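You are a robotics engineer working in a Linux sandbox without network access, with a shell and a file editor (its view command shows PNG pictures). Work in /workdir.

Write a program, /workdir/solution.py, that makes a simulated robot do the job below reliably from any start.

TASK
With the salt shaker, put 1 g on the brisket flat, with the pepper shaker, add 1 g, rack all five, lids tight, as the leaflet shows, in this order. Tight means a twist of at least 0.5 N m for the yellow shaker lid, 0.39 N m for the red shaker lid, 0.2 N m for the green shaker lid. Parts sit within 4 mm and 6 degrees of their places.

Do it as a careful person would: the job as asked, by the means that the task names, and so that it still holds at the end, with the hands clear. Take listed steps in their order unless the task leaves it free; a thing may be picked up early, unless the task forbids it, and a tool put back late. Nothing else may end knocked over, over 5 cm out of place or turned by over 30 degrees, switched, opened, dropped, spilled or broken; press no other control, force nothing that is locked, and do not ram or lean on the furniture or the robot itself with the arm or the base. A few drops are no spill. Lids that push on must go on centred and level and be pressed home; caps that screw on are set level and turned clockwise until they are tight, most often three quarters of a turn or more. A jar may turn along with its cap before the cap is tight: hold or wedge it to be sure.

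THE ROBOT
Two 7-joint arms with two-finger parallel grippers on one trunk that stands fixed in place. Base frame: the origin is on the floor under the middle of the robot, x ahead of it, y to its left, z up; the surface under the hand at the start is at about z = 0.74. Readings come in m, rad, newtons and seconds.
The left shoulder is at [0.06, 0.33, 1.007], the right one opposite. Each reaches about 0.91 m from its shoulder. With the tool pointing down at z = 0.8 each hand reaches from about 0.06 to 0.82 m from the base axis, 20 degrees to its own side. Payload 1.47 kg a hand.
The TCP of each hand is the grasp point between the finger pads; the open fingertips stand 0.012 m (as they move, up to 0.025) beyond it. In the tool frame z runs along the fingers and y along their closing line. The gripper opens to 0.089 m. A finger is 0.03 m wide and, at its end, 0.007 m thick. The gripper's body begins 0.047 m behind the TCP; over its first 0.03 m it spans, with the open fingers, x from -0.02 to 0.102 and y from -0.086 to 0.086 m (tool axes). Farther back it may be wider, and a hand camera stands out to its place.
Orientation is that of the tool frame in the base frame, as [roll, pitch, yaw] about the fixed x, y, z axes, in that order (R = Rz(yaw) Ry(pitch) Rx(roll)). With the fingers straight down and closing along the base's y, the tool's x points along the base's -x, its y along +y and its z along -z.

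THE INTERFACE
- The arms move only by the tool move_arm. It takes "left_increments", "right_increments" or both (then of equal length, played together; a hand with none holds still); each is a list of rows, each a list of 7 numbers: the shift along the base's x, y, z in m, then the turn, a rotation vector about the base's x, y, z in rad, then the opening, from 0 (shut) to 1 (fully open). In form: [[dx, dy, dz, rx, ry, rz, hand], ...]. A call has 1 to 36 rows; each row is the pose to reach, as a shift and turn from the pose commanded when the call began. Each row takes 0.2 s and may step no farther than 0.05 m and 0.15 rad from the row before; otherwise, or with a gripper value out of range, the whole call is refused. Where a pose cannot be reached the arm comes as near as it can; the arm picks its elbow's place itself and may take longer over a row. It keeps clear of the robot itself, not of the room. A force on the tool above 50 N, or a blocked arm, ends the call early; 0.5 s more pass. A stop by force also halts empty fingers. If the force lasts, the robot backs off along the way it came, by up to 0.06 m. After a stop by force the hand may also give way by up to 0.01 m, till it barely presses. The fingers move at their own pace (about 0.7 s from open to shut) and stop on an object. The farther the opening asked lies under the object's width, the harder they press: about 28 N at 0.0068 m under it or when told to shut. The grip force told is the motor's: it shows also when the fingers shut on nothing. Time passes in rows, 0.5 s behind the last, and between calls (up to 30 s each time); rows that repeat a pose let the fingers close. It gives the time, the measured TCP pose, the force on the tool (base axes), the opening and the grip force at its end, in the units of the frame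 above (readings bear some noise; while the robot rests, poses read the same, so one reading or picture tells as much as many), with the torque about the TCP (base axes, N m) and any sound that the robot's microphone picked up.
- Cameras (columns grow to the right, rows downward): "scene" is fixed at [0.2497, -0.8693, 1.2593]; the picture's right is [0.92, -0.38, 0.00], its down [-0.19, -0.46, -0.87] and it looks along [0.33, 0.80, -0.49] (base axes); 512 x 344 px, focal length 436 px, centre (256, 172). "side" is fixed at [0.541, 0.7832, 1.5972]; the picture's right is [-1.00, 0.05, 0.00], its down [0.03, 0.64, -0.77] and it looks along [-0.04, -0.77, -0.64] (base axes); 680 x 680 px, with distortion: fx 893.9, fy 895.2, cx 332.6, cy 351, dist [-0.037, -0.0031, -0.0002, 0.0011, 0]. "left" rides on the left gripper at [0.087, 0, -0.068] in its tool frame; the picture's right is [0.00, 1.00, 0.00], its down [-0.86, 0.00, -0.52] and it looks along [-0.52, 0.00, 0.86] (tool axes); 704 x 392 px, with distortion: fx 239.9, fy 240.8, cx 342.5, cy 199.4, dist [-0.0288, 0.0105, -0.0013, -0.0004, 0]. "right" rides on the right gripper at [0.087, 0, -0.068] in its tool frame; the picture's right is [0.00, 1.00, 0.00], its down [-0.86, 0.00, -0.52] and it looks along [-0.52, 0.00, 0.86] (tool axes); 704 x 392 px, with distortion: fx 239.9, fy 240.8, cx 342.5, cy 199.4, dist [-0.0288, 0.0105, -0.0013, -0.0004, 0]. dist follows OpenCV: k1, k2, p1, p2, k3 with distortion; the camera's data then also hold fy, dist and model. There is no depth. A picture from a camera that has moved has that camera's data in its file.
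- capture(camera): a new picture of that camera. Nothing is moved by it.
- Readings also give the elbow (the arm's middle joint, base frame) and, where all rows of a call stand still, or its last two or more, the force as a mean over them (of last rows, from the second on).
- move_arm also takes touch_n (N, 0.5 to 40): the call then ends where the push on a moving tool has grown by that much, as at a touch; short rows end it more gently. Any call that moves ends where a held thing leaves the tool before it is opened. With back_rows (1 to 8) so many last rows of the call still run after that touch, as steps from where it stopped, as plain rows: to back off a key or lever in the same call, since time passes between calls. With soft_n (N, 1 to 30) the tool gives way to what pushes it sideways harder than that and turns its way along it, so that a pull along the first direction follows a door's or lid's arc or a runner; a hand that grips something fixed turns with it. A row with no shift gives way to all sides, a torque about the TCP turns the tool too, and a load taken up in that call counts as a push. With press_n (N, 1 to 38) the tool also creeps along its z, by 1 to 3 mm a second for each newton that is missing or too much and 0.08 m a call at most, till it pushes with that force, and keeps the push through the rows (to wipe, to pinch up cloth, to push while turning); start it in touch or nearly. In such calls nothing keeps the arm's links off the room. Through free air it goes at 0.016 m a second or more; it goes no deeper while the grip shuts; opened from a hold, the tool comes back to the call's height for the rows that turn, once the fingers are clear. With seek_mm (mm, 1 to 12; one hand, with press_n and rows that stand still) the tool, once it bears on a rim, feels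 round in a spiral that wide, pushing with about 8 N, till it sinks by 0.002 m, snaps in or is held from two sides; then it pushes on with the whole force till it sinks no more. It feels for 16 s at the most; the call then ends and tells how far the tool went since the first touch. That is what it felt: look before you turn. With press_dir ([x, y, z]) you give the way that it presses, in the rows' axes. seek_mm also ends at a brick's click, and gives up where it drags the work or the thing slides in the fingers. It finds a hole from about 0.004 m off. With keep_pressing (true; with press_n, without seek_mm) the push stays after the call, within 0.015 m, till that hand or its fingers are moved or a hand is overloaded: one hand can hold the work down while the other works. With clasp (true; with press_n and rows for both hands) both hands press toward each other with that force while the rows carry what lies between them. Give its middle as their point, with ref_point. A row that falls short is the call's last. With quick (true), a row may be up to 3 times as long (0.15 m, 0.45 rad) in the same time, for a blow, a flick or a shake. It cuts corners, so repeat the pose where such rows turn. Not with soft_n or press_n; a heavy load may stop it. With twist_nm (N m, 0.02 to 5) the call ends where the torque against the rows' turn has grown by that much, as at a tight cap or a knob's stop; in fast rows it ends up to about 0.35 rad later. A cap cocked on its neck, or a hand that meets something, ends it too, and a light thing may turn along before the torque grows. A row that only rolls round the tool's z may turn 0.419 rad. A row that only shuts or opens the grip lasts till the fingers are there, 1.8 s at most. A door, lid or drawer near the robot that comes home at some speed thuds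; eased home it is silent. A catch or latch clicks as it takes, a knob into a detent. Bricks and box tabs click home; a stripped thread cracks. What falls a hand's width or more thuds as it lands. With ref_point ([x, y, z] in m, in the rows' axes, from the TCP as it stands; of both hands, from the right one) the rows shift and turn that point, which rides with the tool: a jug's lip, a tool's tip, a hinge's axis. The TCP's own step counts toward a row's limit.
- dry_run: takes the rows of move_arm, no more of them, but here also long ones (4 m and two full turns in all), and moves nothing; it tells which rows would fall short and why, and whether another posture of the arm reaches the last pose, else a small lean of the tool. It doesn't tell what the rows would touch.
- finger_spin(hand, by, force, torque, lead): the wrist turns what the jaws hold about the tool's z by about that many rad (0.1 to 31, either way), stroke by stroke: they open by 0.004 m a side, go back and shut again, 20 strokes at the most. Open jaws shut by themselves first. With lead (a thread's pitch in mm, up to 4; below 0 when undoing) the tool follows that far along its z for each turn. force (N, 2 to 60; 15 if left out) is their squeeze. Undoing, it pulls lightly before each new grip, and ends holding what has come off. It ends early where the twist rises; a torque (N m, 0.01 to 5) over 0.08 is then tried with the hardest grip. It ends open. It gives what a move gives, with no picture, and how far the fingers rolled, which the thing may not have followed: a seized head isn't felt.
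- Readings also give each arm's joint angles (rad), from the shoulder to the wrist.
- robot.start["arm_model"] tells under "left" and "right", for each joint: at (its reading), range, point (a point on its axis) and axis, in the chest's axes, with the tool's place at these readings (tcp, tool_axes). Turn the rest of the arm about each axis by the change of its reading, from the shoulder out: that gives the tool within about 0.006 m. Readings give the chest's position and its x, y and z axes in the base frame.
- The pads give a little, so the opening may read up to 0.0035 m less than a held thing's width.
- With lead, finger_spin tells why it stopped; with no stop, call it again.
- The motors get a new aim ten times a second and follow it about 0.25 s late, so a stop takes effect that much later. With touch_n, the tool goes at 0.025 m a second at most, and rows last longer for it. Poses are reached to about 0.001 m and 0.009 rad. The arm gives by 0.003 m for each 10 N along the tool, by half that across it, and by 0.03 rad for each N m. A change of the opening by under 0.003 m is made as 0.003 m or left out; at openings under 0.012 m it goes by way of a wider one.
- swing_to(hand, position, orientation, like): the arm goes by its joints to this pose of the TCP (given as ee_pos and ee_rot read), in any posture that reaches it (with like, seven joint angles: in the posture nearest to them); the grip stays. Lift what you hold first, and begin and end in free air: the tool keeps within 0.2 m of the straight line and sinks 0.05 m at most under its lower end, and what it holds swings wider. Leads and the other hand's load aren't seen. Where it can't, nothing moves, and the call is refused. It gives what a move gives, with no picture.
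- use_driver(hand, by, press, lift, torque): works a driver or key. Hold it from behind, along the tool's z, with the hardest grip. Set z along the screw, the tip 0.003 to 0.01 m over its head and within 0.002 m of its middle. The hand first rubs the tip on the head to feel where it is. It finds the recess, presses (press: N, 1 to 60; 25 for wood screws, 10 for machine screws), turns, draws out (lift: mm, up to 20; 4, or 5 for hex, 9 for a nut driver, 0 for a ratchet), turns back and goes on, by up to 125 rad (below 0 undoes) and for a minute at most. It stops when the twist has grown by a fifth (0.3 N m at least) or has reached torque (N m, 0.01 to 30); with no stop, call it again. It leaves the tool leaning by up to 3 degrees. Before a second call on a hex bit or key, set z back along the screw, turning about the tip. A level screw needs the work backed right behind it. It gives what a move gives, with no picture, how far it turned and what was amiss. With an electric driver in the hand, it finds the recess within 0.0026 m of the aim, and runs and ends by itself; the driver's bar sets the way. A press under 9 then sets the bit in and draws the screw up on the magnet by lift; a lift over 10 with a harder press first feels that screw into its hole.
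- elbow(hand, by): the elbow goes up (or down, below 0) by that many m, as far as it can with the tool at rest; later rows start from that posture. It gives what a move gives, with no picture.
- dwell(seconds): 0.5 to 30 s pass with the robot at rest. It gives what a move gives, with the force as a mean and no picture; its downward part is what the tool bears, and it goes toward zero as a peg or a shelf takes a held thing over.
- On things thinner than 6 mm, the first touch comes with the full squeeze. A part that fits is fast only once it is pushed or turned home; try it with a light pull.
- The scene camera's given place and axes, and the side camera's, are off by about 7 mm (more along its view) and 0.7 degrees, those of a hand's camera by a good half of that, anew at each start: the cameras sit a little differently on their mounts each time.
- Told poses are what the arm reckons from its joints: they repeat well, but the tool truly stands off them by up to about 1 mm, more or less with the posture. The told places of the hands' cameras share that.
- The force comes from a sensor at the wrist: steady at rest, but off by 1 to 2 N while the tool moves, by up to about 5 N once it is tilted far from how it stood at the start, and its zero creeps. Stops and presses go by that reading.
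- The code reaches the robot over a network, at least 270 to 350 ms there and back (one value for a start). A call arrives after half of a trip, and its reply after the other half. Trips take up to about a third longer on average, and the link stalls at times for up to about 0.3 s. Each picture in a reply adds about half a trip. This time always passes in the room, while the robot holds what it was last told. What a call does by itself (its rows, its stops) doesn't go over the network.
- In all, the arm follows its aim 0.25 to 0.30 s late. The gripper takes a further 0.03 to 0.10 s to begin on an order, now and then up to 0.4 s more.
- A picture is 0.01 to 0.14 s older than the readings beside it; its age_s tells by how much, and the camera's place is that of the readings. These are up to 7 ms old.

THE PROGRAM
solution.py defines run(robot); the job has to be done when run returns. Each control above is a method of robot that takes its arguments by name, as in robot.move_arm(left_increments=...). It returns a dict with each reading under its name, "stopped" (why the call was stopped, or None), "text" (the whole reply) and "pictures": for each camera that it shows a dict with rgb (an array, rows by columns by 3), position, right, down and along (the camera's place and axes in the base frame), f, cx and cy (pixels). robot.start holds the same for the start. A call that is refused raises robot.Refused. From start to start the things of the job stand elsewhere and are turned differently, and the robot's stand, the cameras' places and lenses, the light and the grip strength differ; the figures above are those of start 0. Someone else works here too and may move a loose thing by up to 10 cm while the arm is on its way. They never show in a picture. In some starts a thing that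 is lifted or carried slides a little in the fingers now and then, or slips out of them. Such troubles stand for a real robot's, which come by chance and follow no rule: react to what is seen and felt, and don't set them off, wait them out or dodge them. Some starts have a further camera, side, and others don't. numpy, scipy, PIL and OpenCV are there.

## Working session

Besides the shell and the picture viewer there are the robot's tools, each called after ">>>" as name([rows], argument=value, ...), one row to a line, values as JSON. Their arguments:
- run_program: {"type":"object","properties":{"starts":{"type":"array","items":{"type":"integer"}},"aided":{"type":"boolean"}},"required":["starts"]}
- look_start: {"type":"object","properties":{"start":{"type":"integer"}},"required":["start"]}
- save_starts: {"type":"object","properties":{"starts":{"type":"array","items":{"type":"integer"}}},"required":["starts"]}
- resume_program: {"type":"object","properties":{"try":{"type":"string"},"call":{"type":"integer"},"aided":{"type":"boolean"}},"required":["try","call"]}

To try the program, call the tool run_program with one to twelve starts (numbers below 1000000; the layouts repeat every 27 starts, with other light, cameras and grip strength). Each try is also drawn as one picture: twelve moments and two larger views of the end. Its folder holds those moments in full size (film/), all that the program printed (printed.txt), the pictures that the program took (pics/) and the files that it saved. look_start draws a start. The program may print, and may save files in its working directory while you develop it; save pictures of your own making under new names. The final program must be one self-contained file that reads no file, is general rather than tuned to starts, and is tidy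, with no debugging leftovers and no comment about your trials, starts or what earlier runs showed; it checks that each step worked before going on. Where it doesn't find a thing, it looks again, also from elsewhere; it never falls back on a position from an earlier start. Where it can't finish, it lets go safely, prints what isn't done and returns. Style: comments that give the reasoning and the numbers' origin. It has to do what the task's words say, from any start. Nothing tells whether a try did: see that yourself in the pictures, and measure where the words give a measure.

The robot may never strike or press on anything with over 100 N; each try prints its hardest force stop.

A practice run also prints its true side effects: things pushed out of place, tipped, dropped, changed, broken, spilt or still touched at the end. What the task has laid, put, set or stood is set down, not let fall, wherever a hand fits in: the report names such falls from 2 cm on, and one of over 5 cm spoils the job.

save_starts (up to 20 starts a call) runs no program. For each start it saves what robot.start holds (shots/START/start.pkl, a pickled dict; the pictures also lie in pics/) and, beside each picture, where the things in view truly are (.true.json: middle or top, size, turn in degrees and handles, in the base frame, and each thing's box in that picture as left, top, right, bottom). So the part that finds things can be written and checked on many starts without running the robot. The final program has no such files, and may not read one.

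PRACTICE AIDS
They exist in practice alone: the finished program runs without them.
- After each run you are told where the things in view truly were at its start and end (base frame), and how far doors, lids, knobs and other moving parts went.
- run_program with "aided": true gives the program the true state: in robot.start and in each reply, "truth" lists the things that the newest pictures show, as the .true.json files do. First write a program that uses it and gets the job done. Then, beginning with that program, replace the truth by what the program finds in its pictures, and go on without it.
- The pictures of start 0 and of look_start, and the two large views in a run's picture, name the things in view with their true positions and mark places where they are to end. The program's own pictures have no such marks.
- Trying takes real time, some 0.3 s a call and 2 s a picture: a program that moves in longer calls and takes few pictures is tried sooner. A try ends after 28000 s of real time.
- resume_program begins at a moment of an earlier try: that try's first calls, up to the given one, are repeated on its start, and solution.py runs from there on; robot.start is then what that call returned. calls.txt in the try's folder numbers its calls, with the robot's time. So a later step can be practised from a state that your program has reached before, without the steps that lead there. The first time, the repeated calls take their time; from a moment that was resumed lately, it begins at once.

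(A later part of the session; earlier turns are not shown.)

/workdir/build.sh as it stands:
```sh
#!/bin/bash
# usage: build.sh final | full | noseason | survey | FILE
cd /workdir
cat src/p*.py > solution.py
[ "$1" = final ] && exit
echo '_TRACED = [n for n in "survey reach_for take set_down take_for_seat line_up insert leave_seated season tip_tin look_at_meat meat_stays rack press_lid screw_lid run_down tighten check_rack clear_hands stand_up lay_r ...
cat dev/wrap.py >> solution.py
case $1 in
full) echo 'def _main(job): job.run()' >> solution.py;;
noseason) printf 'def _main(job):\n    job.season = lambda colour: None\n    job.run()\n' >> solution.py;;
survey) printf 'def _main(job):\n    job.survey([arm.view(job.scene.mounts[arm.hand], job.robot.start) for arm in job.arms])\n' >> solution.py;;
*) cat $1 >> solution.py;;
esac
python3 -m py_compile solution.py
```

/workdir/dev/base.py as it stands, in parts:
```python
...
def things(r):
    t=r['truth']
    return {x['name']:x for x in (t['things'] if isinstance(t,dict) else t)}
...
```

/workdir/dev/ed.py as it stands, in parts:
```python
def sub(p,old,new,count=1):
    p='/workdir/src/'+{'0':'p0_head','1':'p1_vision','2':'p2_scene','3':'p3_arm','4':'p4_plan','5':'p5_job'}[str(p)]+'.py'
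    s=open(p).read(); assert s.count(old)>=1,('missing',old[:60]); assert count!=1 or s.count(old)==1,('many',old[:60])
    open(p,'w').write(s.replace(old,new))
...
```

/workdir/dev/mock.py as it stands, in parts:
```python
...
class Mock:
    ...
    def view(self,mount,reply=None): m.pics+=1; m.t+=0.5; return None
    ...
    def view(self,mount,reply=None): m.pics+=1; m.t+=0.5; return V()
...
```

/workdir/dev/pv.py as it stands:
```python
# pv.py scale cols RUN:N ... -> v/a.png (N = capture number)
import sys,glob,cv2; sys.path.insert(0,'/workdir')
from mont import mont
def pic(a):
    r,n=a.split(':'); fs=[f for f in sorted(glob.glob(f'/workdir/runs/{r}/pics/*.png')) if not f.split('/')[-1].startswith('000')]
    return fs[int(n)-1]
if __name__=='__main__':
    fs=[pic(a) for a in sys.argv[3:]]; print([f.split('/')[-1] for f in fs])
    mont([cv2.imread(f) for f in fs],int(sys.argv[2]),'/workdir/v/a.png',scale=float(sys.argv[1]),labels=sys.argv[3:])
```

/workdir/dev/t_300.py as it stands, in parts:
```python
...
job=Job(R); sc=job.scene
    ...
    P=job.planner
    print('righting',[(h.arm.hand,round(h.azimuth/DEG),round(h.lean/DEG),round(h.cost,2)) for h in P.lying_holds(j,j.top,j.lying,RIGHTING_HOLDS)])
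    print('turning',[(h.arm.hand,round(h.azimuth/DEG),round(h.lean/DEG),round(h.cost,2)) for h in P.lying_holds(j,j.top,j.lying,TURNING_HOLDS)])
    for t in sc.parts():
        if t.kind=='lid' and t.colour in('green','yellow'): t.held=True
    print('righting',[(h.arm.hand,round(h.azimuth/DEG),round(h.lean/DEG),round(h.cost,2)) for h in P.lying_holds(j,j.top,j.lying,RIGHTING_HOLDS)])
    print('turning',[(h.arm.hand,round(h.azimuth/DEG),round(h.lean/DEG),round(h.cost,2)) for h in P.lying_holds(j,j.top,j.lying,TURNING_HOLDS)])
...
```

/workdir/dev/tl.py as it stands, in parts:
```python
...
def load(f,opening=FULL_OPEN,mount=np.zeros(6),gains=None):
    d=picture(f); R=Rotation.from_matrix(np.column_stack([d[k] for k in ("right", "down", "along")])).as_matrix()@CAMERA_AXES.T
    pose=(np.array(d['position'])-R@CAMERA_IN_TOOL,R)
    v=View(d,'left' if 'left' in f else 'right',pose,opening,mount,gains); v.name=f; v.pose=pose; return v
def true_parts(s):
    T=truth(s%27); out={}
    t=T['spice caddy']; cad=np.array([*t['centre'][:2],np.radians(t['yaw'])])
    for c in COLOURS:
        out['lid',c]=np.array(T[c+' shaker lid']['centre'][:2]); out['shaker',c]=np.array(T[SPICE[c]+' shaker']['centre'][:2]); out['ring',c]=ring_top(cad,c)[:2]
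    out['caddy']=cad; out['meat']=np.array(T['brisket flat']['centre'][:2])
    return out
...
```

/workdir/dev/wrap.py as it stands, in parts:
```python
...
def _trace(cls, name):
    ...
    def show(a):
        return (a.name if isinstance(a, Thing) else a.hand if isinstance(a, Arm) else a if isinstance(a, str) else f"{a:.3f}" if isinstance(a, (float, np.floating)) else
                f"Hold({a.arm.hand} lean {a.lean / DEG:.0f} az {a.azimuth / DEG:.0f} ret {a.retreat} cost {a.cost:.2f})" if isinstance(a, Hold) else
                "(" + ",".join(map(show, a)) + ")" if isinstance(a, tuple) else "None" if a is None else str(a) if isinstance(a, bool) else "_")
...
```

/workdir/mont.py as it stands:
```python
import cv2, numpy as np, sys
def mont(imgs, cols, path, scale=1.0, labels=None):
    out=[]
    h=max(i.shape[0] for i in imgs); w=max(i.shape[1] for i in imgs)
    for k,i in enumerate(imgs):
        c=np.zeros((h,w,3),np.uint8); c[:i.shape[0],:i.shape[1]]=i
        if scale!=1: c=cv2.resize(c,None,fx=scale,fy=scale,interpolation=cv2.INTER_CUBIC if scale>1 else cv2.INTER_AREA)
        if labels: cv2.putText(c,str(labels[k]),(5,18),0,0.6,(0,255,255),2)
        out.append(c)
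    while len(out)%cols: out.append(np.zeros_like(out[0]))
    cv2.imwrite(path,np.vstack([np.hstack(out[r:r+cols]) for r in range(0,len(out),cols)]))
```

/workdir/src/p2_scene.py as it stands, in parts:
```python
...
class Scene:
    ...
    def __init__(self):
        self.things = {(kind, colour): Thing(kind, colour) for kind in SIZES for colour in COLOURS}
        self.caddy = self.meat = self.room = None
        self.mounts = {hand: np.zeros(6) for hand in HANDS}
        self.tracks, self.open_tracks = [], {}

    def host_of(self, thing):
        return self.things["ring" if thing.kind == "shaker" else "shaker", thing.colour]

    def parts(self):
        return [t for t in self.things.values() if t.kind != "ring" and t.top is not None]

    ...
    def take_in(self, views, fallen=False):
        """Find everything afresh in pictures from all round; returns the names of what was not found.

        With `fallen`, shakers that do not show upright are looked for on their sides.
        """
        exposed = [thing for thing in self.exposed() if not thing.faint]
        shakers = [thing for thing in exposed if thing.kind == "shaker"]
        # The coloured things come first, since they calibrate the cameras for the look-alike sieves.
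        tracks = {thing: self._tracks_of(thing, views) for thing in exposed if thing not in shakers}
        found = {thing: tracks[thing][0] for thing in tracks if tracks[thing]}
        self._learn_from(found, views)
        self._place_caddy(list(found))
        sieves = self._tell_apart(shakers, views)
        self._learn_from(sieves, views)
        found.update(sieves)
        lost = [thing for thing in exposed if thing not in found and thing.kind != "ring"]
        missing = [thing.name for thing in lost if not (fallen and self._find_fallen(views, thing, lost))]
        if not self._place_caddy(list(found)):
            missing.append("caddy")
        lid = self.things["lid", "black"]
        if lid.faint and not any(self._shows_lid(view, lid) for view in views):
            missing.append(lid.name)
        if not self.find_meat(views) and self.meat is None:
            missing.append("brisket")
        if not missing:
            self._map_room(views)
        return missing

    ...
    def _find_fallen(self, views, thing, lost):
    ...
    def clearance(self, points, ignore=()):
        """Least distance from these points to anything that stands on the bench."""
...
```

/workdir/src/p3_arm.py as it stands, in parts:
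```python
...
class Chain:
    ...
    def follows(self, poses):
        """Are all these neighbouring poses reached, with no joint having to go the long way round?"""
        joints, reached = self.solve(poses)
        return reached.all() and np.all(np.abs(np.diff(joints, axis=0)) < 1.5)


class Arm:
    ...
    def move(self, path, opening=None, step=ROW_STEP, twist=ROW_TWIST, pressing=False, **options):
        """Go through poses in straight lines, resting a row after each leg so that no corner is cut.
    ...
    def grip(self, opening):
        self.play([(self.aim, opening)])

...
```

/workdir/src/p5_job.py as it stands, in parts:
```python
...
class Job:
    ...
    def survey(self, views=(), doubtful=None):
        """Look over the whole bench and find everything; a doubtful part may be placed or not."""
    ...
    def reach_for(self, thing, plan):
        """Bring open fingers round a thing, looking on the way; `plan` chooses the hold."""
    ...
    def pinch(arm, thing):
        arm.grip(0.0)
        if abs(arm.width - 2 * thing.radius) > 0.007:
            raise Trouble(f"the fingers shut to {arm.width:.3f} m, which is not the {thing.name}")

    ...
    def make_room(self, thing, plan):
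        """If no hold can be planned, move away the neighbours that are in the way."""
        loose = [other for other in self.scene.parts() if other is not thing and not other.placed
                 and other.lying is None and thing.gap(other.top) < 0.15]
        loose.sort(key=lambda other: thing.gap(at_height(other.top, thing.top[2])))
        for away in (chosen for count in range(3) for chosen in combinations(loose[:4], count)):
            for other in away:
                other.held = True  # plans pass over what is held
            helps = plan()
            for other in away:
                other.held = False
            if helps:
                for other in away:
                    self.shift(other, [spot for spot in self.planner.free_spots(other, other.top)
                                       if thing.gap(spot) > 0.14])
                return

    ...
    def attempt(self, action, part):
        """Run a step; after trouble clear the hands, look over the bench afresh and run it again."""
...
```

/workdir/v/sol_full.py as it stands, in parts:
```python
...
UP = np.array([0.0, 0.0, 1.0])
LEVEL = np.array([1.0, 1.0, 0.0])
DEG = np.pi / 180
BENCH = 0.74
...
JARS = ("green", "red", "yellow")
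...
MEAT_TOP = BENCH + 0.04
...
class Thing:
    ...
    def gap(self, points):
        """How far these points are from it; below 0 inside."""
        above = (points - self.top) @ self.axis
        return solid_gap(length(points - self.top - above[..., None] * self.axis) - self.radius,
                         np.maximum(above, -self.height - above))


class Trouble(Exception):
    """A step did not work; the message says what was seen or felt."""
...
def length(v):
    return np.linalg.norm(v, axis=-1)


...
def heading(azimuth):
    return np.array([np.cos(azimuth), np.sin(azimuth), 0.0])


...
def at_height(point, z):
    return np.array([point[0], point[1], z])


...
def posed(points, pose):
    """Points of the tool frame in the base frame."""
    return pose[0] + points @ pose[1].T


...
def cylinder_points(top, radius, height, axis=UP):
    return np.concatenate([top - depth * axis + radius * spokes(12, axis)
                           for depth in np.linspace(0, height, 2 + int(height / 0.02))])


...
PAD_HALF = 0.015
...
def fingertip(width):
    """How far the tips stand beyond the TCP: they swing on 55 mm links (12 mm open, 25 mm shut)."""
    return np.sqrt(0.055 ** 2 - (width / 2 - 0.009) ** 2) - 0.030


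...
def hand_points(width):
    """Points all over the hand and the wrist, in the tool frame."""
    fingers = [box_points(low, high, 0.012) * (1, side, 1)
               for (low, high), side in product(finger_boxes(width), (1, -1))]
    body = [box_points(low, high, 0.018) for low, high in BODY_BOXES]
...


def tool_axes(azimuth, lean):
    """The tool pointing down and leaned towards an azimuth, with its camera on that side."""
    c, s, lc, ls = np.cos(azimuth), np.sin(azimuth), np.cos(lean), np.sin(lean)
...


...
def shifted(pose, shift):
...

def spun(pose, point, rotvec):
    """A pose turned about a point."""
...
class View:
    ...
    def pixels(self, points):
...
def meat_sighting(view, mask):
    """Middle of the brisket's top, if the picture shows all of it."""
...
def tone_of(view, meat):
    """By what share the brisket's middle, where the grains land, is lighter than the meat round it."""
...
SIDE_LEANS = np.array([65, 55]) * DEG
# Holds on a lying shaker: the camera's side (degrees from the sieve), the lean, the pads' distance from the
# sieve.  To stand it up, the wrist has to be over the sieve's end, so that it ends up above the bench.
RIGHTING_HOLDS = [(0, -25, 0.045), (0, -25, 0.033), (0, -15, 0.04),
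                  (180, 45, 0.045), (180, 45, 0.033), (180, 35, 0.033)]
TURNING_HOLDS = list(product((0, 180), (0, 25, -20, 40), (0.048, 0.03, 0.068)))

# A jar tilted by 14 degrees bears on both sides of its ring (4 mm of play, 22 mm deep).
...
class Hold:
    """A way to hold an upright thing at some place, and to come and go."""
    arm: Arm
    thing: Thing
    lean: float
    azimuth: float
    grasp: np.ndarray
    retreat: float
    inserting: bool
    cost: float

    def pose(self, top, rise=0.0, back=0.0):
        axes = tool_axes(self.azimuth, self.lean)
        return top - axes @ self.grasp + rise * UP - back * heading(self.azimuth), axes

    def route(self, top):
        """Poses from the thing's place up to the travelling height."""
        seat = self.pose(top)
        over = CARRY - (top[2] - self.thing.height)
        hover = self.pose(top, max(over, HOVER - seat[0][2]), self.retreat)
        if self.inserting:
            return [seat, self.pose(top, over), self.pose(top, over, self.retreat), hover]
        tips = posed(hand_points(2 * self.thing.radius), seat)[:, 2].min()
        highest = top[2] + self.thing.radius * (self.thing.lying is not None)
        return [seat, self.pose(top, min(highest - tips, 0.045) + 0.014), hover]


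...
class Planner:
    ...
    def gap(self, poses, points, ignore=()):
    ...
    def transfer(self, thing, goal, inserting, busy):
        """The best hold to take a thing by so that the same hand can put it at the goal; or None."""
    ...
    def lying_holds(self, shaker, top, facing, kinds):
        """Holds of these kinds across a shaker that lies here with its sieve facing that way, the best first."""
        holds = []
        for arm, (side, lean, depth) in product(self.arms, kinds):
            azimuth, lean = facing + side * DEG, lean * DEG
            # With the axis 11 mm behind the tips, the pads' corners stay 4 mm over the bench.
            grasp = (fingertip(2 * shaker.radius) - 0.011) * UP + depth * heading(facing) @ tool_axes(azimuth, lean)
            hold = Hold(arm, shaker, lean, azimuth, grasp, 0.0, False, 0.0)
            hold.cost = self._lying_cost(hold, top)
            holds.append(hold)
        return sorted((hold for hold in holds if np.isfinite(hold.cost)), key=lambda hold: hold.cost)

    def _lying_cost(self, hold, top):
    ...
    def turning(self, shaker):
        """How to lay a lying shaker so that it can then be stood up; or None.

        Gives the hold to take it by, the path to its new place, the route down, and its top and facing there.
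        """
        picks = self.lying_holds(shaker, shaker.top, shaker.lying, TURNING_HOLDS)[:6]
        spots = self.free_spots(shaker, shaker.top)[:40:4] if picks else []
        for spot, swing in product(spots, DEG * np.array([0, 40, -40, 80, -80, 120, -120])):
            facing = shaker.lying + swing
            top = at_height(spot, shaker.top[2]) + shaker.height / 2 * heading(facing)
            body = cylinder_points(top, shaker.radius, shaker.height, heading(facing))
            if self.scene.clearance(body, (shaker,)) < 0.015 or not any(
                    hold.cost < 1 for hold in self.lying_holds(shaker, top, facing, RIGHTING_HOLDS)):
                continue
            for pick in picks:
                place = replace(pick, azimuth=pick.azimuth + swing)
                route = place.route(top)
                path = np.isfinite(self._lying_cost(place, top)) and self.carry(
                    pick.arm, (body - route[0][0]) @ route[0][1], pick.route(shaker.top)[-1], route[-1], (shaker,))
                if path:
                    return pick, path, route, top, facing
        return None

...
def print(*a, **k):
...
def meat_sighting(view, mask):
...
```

```bash
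cd /workdir && cat > dev/t_tone3.py <<'E'
exec(open('/workdir/dev/tl.py').read())
import warnings; warnings.simplefilter('ignore')
ims=[];labels=[]
for d in sorted(glob.glob(f'runs/{sys.argv[1]}_*')):
    s=int(d.split('start')[1]); meat=at_height(true_parts(s)['meat'],MEAT_TOP)
    fs=[f for f in sorted(glob.glob(d+'/pics/*.png')) if not f.split('/')[-1].startswith('000')]
    out=[];tips=0;last=None;g=None
    for f in fs[12:]:
        j=json.load(open(f[:-4]+'.json')); p=np.array(j['position']); a=np.array(j['along'])
        if abs(p[2]-1.103)<0.004 and a[2]<-0.999 and length((p-meat)*LEVEL)<0.03:
            v=load(f); m=meat_sighting(v,v.clear)
            if last is None: mm=m if m is not None else meat
            t=tone_of(v,mm); out.append(f'[{tips} tips] {t-(last or 0):+.3f}'); last=t; tips=0
            c=np.int32(v.pixels(mm)); ims.append(cv2.resize(np.uint8(np.clip(v.rgb,0,255))[c[1]-40:c[1]+40,c[0]-40:c[0]+40,::-1],None,fx=2.5,fy=2.5,interpolation=cv2.INTER_CUBIC)); labels.append(str(s))
        elif length((p-meat)*LEVEL)<0.2 and a[2]>-0.85 and p[2]>1.0 and last is not None: tips+=1
    print(s,*out)
mont(ims,9,'v/a.png',scale=1,labels=labels)
E
OMP_NUM_THREADS=1 python3 dev/t_tone3.py 036
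```

```text
300 [0 tips] -0.121 [0 tips] +0.100 [7 tips] -0.120
301 [0 tips] -0.082 [4 tips] +0.043 [7 tips] -0.101
302 [0 tips] -0.095 [0 tips] +0.072 [7 tips] -0.098
303 [0 tips] -0.079 [4 tips] +0.062 [7 tips] -0.102
304 [0 tips] -0.178 [0 tips] +0.053 [7 tips] -0.104
305 [0 tips] -0.080 [4 tips] +0.073 [7 tips] -0.106
306 [0 tips] -0.128 [4 tips] +0.107 [7 tips] -0.115
307 [0 tips] -0.074 [4 tips] +0.064 [7 tips] -0.103
308 [0 tips] -0.150 [4 tips] +0.069 [7 tips] -0.093
309 [0 tips] -0.137 [4 tips] +0.067 [7 tips] -0.110
310 [0 tips] -0.176 [4 tips] +0.058 [0 tips] -0.071
311 [0 tips] -0.060 [4 tips] +0.058 [7 tips] -0.101
```

View /workdir/v/a.png

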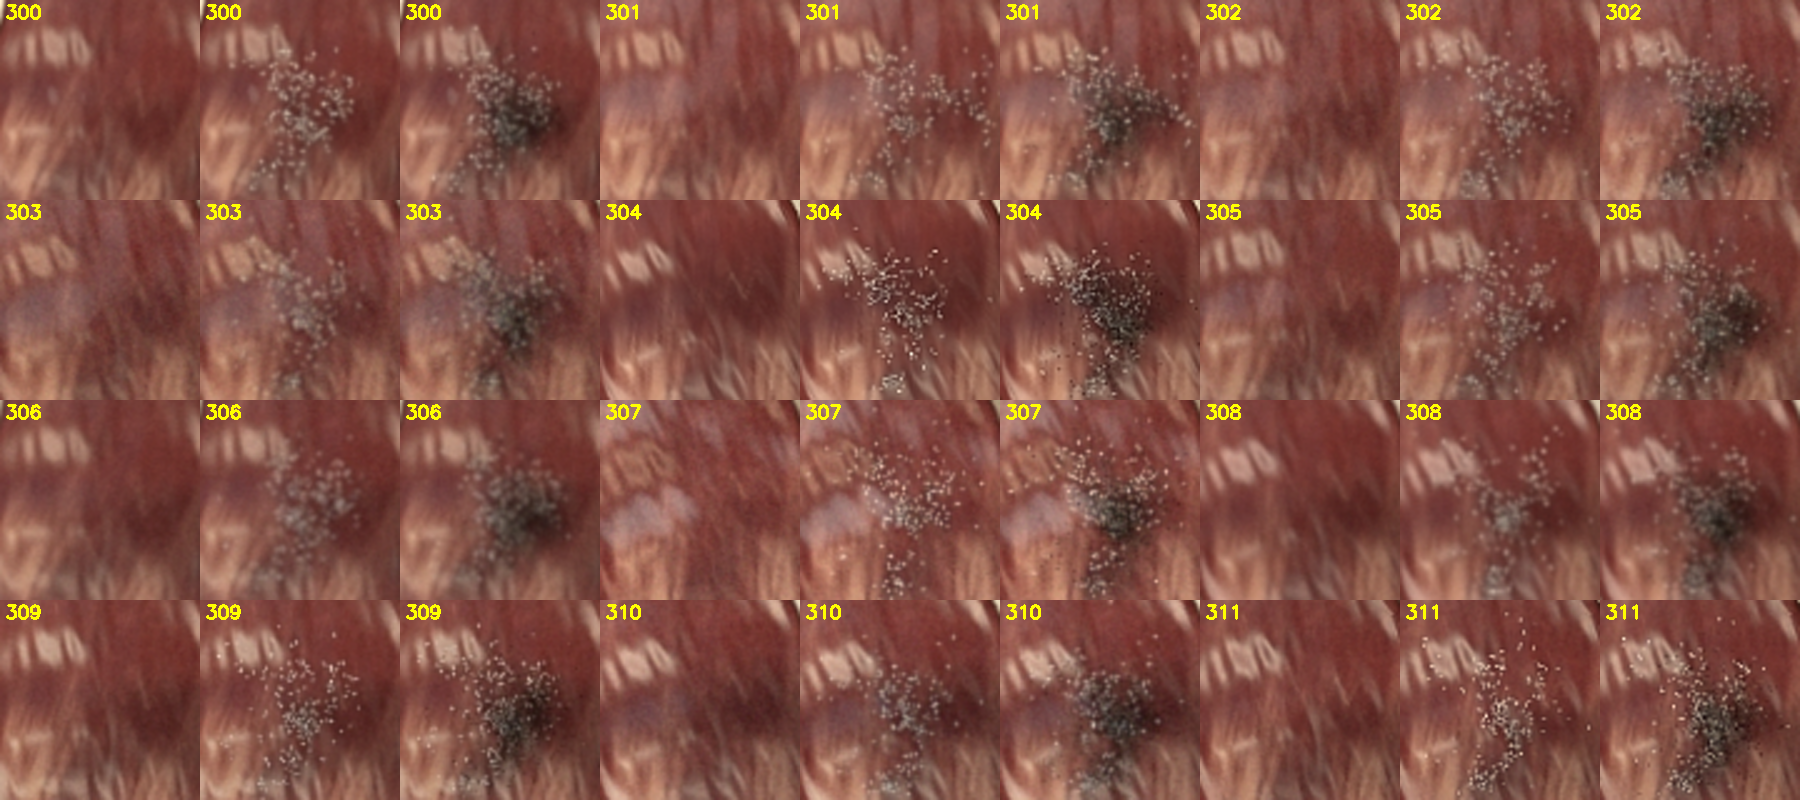

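```bash
cd /workdir && cp -r src src_v1 && (OMP_NUM_THREADS=1 timeout 500 python3 dev/t_mc.py 0 1 2 3 4 5 6 7 8 9 10 11 12 13 > /tmp/mc_a.txt 2>&1 & OMP_NUM_THREADS=1 timeout 500 python3 dev/t_mc.py 14 15 16 17 18 19 20 21 22 23 24 25 26 > /tmp/mc_b.txt 2>&1; wait); cat /tmp/mc_a.txt /tmp/mc_b.txt
```

```text
0 NONE:gr[0.73 0.16]az30gap12cad222 cpu2 NONE:bl[ 0.47 -0.31]az-152gap3cad65 cpu1
1 NONE:gr[0.95 0.15]az14gap7cad163 cpu1
2 NONE:re[0.86 0.09]az-101gap32cad108 cpu3 NONE:re[0.91 0.16]az47gap75cad196 cpu2
3 NONE:gr[0.85 0.31]az-16gap62cad241 cpu3
4 NOPLACE:re[0.87 0.2 ]az0gap61cad156 cpu18 NONE:re[0.9  0.17]az-49gap57cad163 cpu4
5 NONE:gr[0.77 0.21]az-50gap24cad164 cpu9
6 NONE:re[0.72 0.19]az-42gap7cad185 cpu4
7 NONE:ye[0.8  0.19]az25gap16cad261 cpu1
8 NONE:gr[0.89 0.22]az46gap87cad191 cpu4
9
10 NONE:re[0.74 0.2 ]az-15gap12cad212 cpu5
11 NONE:gr[0.87 0.14]az54gap63cad151 cpu6 NONE:gr[0.8  0.11]az99gap14cad92 cpu6 NONE:re[0.68 0.22]az-19gap12cad208 cpu4
12 NONE:re[0.78 0.32]az100gap27cad216 cpu2 NONE:re[0.73 0.3 ]az-186gap18cad220 cpu3 NONE:wh[ 0.5  -0.24]az-86gap7cad83 cpu1
13
Counter({'direct': 67, 'turn': 40, 'NONE': 18, 'room': 14, 'NOPLACE': 1})
14 NONE:gr[0.83 0.22]az74gap28cad244 cpu5 NONE:gr[0.86 0.23]az61gap50cad271 cpu3
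15 NONE:gr[0.85 0.3 ]az57gap54cad205 cpu3 NONE:gr[0.83 0.32]az127gap32cad229 cpu2
16 NONE:gr[0.96 0.21]az15gap112cad234 cpu3 NONE:gr[0.83 0.21]az119gap47cad187 cpu2
17
18
19 NONE:gr[0.88 0.07]az-55gap12cad149 cpu4
20 NONE:gr[0.83 0.12]az-90gap38cad112 cpu6 NONE:gr[0.78 0.16]az-60gap17cad134 cpu3
21
22
23
24
25
26 NONE:re[0.71 0.28]az-13gap19cad185 cpu9 NONE:re[0.79 0.35]az38gap9cad241 cpu1
Counter({'direct': 61, 'turn': 48, 'NONE': 11, 'room': 10})
```

```bash
cd /workdir && cat dev/ed.py && cat > /tmp/e1.py <<'E'
exec(open('/workdir/dev/ed.py').read())
sub(4,'''# Holds on a lying shaker: the camera's side (degrees from the sieve), the lean, the pads' distance from the
# sieve.  To stand it up, the wrist has to be over the sieve's end, so that it ends up above the bench.
RIGHTING_HOLDS = [(0, -25, 0.045), (0, -25, 0.033), (0, -15, 0.04),
                  (180, 45, 0.045), (180, 45, 0.033), (180, 35, 0.033)]
TURNING_HOLDS = list(product((0, 180), (0, 25, -20, 40), (0.048, 0.03, 0.068)))
''','''# Holds on a lying shaker: the camera's side (degrees from the sieve), the lean, the roll about the shaker's
# axis, the pads' distance from the sieve.  To stand it up, the wrist has to be over the sieve's end, so that
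# it ends up above the bench.
RIGHTING_HOLDS = [(0, -25, 0, 0.045), (0, -25, 0, 0.033), (0, -15, 0, 0.04),
                  (180, 45, 0, 0.045), (180, 45, 0, 0.033), (180, 35, 0, 0.033)]
# A roll of 22 degrees brings the wrist 0.09 m nearer, and still leaves the lower finger room over the bench.
TURNING_HOLDS = list(product((0, 180), (0, 25, -20, 40, 55), (0, 22, -22), (0.048, 0.03, 0.068)))
''')
sub(4,'''    """A way to hold an upright thing at some place, and to come and go."""''','''    """A way to hold a thing at some place, and to come and go."""''')
sub(4,'''    cost: float

    def pose(self, top, rise=0.0, back=0.0):
        axes = tool_axes(self.azimuth, self.lean)
        return top - axes @ self.grasp + rise * UP - back * heading(self.azimuth), axes
''','''    cost: float
    roll: float = 0.0  # about the axis of a shaker that lies

    def pose(self, top, rise=0.0, back=0.0):
        axes = tool_axes(self.azimuth, self.lean)
        pose = top - axes @ self.grasp + rise * UP - back * heading(self.azimuth), axes
        return spun(pose, top, self.roll * heading(self.azimuth)) if self.roll else pose
''')
sub(4,'''        for arm, (side, lean, depth) in product(self.arms, kinds):
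            azimuth, lean = facing + side * DEG, lean * DEG
            # With the axis 11 mm behind the tips, the pads' corners stay 4 mm over the bench.
            grasp = (fingertip(2 * shaker.radius) - 0.011) * UP + depth * heading(facing) @ tool_axes(azimuth, lean)
            hold = Hold(arm, shaker, lean, azimuth, grasp, 0.0, False, 0.0)
            hold.cost = self._lying_cost(hold, top)
''','''        for arm, (side, lean, roll, depth) in product(self.arms, kinds):
            azimuth, lean, roll = facing + side * DEG, lean * DEG, roll * DEG
            # The tips pass its axis by 11 mm, or by as much as leaves the 8 mm thick fingers 3 mm over the bench.
            room = (shaker.radius - 0.003 - (shaker.radius + 0.008) * abs(np.sin(roll))) / np.cos(roll)
            past = min(0.011, (room - PAD_HALF * abs(np.sin(lean))) / np.cos(lean))
            grasp = (fingertip(2 * shaker.radius) - past) * UP + depth * heading(facing) @ tool_axes(azimuth, lean)
            hold = Hold(arm, shaker, lean, azimuth, grasp, 0.0, False, 0.0, roll)
            hold.cost = self._lying_cost(hold, top) + 200 * (0.011 - past)  # a shallow grip is less sure
''')
sub(4,'''place = replace(pick, azimuth=pick.azimuth + swing)''','''place = replace(pick, azimuth=pick.azimuth + swing, roll=0.0)''')
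sub(2,'''        self.tracks, self.open_tracks = [], {}

    def host_of''','''        self.tracks, self.open_tracks = [], {}
        self.buried = []  # the lids that a fallen shaker lies on

    def host_of''')
sub(2,'''        missing = [thing.name for thing in lost if not (fallen and self._find_fallen(views, thing, lost))]
''','''        lying = [thing for thing in lost if fallen and self._find_fallen(views, thing, lost)]
        # A lid under a fallen shaker shows too little of its outline; it is looked for once that is gone.
        self.buried = [thing for thing in lost if thing.kind == "lid" and thing.top is not None
                       and any(shaker.gap(thing.top) < thing.radius + 0.01 for shaker in lying)]
        missing = [thing.name for thing in lost if thing not in lying + self.buried]
''')
sub(5,'''                 and other.lying is None and thing.gap(other.top) < 0.15]''','''                 and other.lying is None and other not in self.scene.buried and thing.gap(other.top) < 0.15]''')
E
python3 /tmp/e1.py && (OMP_NUM_THREADS=1 timeout 560 python3 dev/t_mc.py 0 1 2 3 4 5 6 7 8 9 10 11 12 > /tmp/mc_a.txt 2>&1 & OMP_NUM_THREADS=1 timeout 560 python3 dev/t_mc.py 13 14 15 16 17 18 19 20 21 22 23 24 25 26 > /tmp/mc_b.txt 2>&1; wait); cat /tmp/mc_a.txt /tmp/mc_b.txt
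```

```text
def sub(p,old,new,count=1):
    p='/workdir/src/'+{'0':'p0_head','1':'p1_vision','2':'p2_scene','3':'p3_arm','4':'p4_plan','5':'p5_job'}[str(p)]+'.py'
    s=open(p).read(); assert s.count(old)>=1,('missing',old[:60]); assert count!=1 or s.count(old)==1,('many',old[:60])
    open(p,'w').write(s.replace(old,new))
def cut(p,a,b,new):
    p='/workdir/src/'+{'0':'p0_head','1':'p1_vision','2':'p2_scene','3':'p3_arm','4':'p4_plan','5':'p5_job'}[str(p)]+'.py'
    s=open(p).read(); assert s.count(a)==1,('a',s.count(a),a); i=s.index(a); j=s.index(b,i) if b else len(s)
    open(p,'w').write(s[:i]+new+s[j:])
0
1 NONE:gr[0.95 0.15]az14gap7cad163 cpu2
2 NONE:re[0.86 0.09]az-101gap32cad108 cpu12 NONE:re[0.91 0.16]az47gap75cad196 cpu13
3
4 NOPLACE:re[0.87 0.2 ]az0gap61cad156 cpu33
5
6
7 NONE:ye[0.8  0.19]az25gap16cad261 cpu7
8
9
10 NONE:re[0.74 0.2 ]az-15gap12cad212 cpu13
11 NONE:gr[0.87 0.14]az54gap63cad151 cpu10
12 NONE:re[0.73 0.3 ]az-186gap18cad220 cpu12 NONE:wh[ 0.5  -0.24]az-86gap7cad83 cpu2
Counter({'direct': 63, 'turn': 51, 'NONE': 8, 'room': 7, 'NOPLACE': 1})
13
14
15
16 NONE:gr[0.96 0.21]az15gap112cad234 cpu10
17
18
19 NONE:gr[0.88 0.07]az-55gap12cad149 cpu12
20
21
22
23
24
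25
26 NONE:re[0.79 0.35]az38gap9cad241 cpu4
Counter({'direct': 65, 'turn': 63, 'room': 9, 'NONE': 3})
```

```bash
cd /workdir && python3 - <<'E'
s=open('dev/t_300.py').read()
s=s.replace("round(h.lean/DEG),round(h.cost,2))","round(h.lean/DEG),round(h.roll/DEG),round(h.cost,2))")
s=s.replace("    for t in sc.parts():\n        if t.kind=='lid' and t.colour in('green','yellow'): t.held=True\n","    print('buried',[t.name for t in sc.buried]); print('plan',bool(P.turning(j)))\n    job.shift=lambda o,s: (print('shift',o.name,s[0],P.transfer(o,s[0],False,None) is not None),setattr(o,'top',s[0]))\n    job.make_room(j,lambda: P.turning(j))\n")
s=s.replace("    ims=[]\n","    r=P.turning(j); print(r and (r[0].lean/DEG,r[0].roll/DEG,r[0].azimuth/DEG,r[0].cost,r[3],r[4]/DEG)); print(r and posed(hand_points(0.064),r[0].route(j.top)[0])[:,2].min(),posed(hand_points(0.046),r[0].route(j.top)[0])[:,2].min())\n    ims=[]\n")
open('dev/t_300.py','w').write(s)
E
OMP_NUM_THREADS=1 python3 dev/t_300.py; sed -n 150,186p runs/036_start300/calls.txt | tr '\n' ';'; cat dev/m_topple.py | head -50
```

```text
[]
{'thyme shaker': array([0.814, 0.25 , 0.84 ]), 'paprika shaker': array([0.379, 0.081, 0.84 ]), 'garlic shaker': array([0.606, 0.331, 0.84 ]), 'pepper shaker': array([ 0.428, -0.185,  0.835]), 'salt shaker': array([0.448, 0.012, 0.835]), 'green lid': array([0.76 , 0.133, 0.757]), 'red lid': array([0.637, 0.166, 0.757]), 'yellow lid': array([0.731, 0.21 , 0.757]), 'black lid': array([0.561, 0.135, 0.757]), 'white lid': array([0.476, 0.206, 0.757])}
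[] 15.707541227340698
{'thyme shaker': (array([0.784, 0.14 , 0.763]), np.float64(4.590215932745087)), 'paprika shaker': (array([0.379, 0.082, 0.84 ]), None), 'garlic shaker': (array([0.606, 0.331, 0.84 ]), None), 'pepper shaker': (array([ 0.429, -0.184,  0.835]), None), 'salt shaker': (array([ 0.447, -0.023,  0.835]), None), 'green lid': (array([0.76 , 0.133, 0.757]), None), 'red lid': (array([0.636, 0.166, 0.757]), None), 'yellow lid': (array([0.731, 0.21 , 0.757]), None), 'black lid': (array([0.561, 0.135, 0.757]), None), 'white lid': (array([0.476, 0.206, 0.757]), None)}
centre [0.79  0.19  0.763] az 263.0
righting []
turning []
buried ['green lid']
plan False
shift yellow lid [0.62  0.25  0.757] True
righting []
turning [('left', 263, 0, 22, np.float64(0.39)), ('left', 263, 0, 22, np.float64(0.4)), ('left', 443, 0, -22, np.float64(0.4)), ('left', 443, 0, -22, np.float64(0.5)), ('left', 263, -20, 22, np.float64(1.55)), ('left', 263, -20, 22, np.float64(1.55)), ('left', 443, 25, -22, np.float64(1.6)), ('left', 443, 25, -22, np.float64(1.99)), ('left', 263, 25, 22, np.float64(2.02)), ('left', 443, 40, -22, np.float64(2.36)), ('left', 443, -20, -22, np.float64(3.48)), ('left', 263, 25, 22, np.float64(3.72)), ('left', 443, 40, -22, np.float64(3.9)), ('left', 263, 25, 22, np.float64(4.79)), ('left', 443, -20, -22, np.float64(5.04))]
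(0.0, 22.0, np.float64(263.0), np.float64(0.39082362946763793), array([ 0.5472, -0.1419,  0.763 ]), np.float64(303.0))
0.742621824484947 0.743
150 387.9 s move_arm;151 391.8 s move_arm;152 393.1 s move_arm;153 395.3 s move_arm;154 399.0 s swing_to;155 400.2 s move_arm;156 400.6 s capture;157 404.1 s move_arm;158 406.4 s swing_to;159 407.6 s move_arm;160 408.9 s move_arm;161 410.9 s swing_to;162 413.4 s move_arm;163 414.6 s move_arm;164 414.9 s capture;165 416.9 s move_arm;166 417.2 s capture;167 421.1 s move_arm;168 422.9 s move_arm;169 425.3 s move_arm;170 427.9 s swing_to;171 429.9 s move_arm;172 430.3 s capture;173 432.4 s swing_to;174 433.7 s move_arm;175 434.0 s capture;176 436.4 s swing_to;177 437.7 s move_arm;178 438.0 s capture;179 441.1 s swing_to;180 443.1 s move_arm;181 443.4 s capture;182 448.1 s swing_to;183 449.3 s move_arm;184 449.6 s capture;185 452.7 s swing_to;186 454.0 s move_arm;def _main(job):
    job.survey([arm.view(job.scene.mounts[arm.hand], job.robot.start) for arm in job.arms])
    sc = job.scene
    rng = np.random.default_rng(int(abs(sc.caddy[0]) * 1e6))
    near = lambda cs: sorted((sc.things["shaker", c] for c in cs), key=lambda t: t.top[0] + 0.15 * rng.random())[0]
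    for thing in (near(JARS), near(TINS)):
        try:
            arm = job.take(thing, lambda: job.planner.transfer(thing, thing.top, False, job.busy))
            up = arm.pose
            way = heading(rng.uniform(-1.2, 1.2) + np.pi / 2)
            arm.move([shifted(spun(up, up[0], 0.55 * way), -0.06 * UP * (up[0][0] < 0.62))])
            arm.forget_load()
            arm.grip(FULL_OPEN)
            arm.move([up])
        except Trouble as e:
            print("T", e)
    first = [1]
    def action():
        if first:
            first.pop()
            raise Trouble("test")
    job.attempt(action, None)
    print("RECOVERED")
```

```bash
cd /workdir && cat > dev/m_far.py <<'E'
def _main(job):
    job.survey([arm.view(job.scene.mounts[arm.hand], job.robot.start) for arm in job.arms])
    sc, pl = job.scene, job.planner
    rng = np.random.default_rng(int(abs(sc.caddy[0]) * 1e6))
    thing = max((sc.things["shaker", c] for c in JARS), key=lambda t: t.top[0])
    hold = job.reach_for(thing, lambda: pl.transfer(thing, np.array([0.5, 0.3, thing.top[2]]), False, job.busy) or pl.transfer(thing, thing.top, False, job.busy))
    arm = hold.arm
    job.pinch(arm, thing)
    start, home = arm.pose, thing.top.copy()
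    options = []
    lids = [t for t in sc.parts() if t.kind == "lid"]
    for az in np.arange(0, 360, 15) * DEG:
        way = heading(az)
        edge = at_height(home, BENCH) + thing.radius * way
        poses = [shifted(spun(start, edge, a * DEG * np.cross(UP, way)), 0.001 * UP) for a in (0, 12, 24, 35)]
        out = [shifted(poses[-1], -0.05 * poses[-1][1][:, 2] + 0.02 * UP)]
        top = at_height(edge, BENCH + thing.radius) + (thing.height + 0.005) * way
        body = cylinder_points(top, thing.radius, thing.height, way)
        if not arm.chain.follows(poses + out) or pl.gap(poses + out, hand_points(0.07), (thing,)) < 0.006 or sc.clearance(body, [thing] + lids) < 0.004:
            continue
        thing.top, thing.lying = top, az
        onlid = min(thing.gap(l.top) for l in lids) < 0.012
        plain = bool(pl.lying_holds(thing, top, az, [k for k in TURNING_HOLDS if k[2] == 0 and k[1] < 50]))
        thing.top, thing.lying = home, None
        options.append((2 * (not plain) + 1.5 * onlid - 2.5 * max(0, (top[0] - 0.86) / 0.05) + rng.random(), az, poses, out, onlid, plain))
    _, az, poses, out, onlid, plain = max(options, key=lambda o: o[0])
    print("TOPPLE", thing.name, home.round(3), round(az / DEG), "on lid" * onlid, "plain" * plain)
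    arm.move(poses[1:], step=0.02, twist=0.1)
    arm.grip(0.07)
    arm.move(out)
    arm.move([hold.route(home)[-1]])
    arm.way_out = []
    first = [1]
    def action():
        if first:
            first.pop()
            raise Trouble("test")
    job.attempt(action, None)
    job.survey()
    print("RECOVERED")
E
sed -i 's/ ret {a.retreat} cost/ roll {a.roll \/ DEG:.0f} ret {a.retreat} cost/' dev/wrap.py; ./build.sh dev/m_far.py
```

```text
(no output)
```

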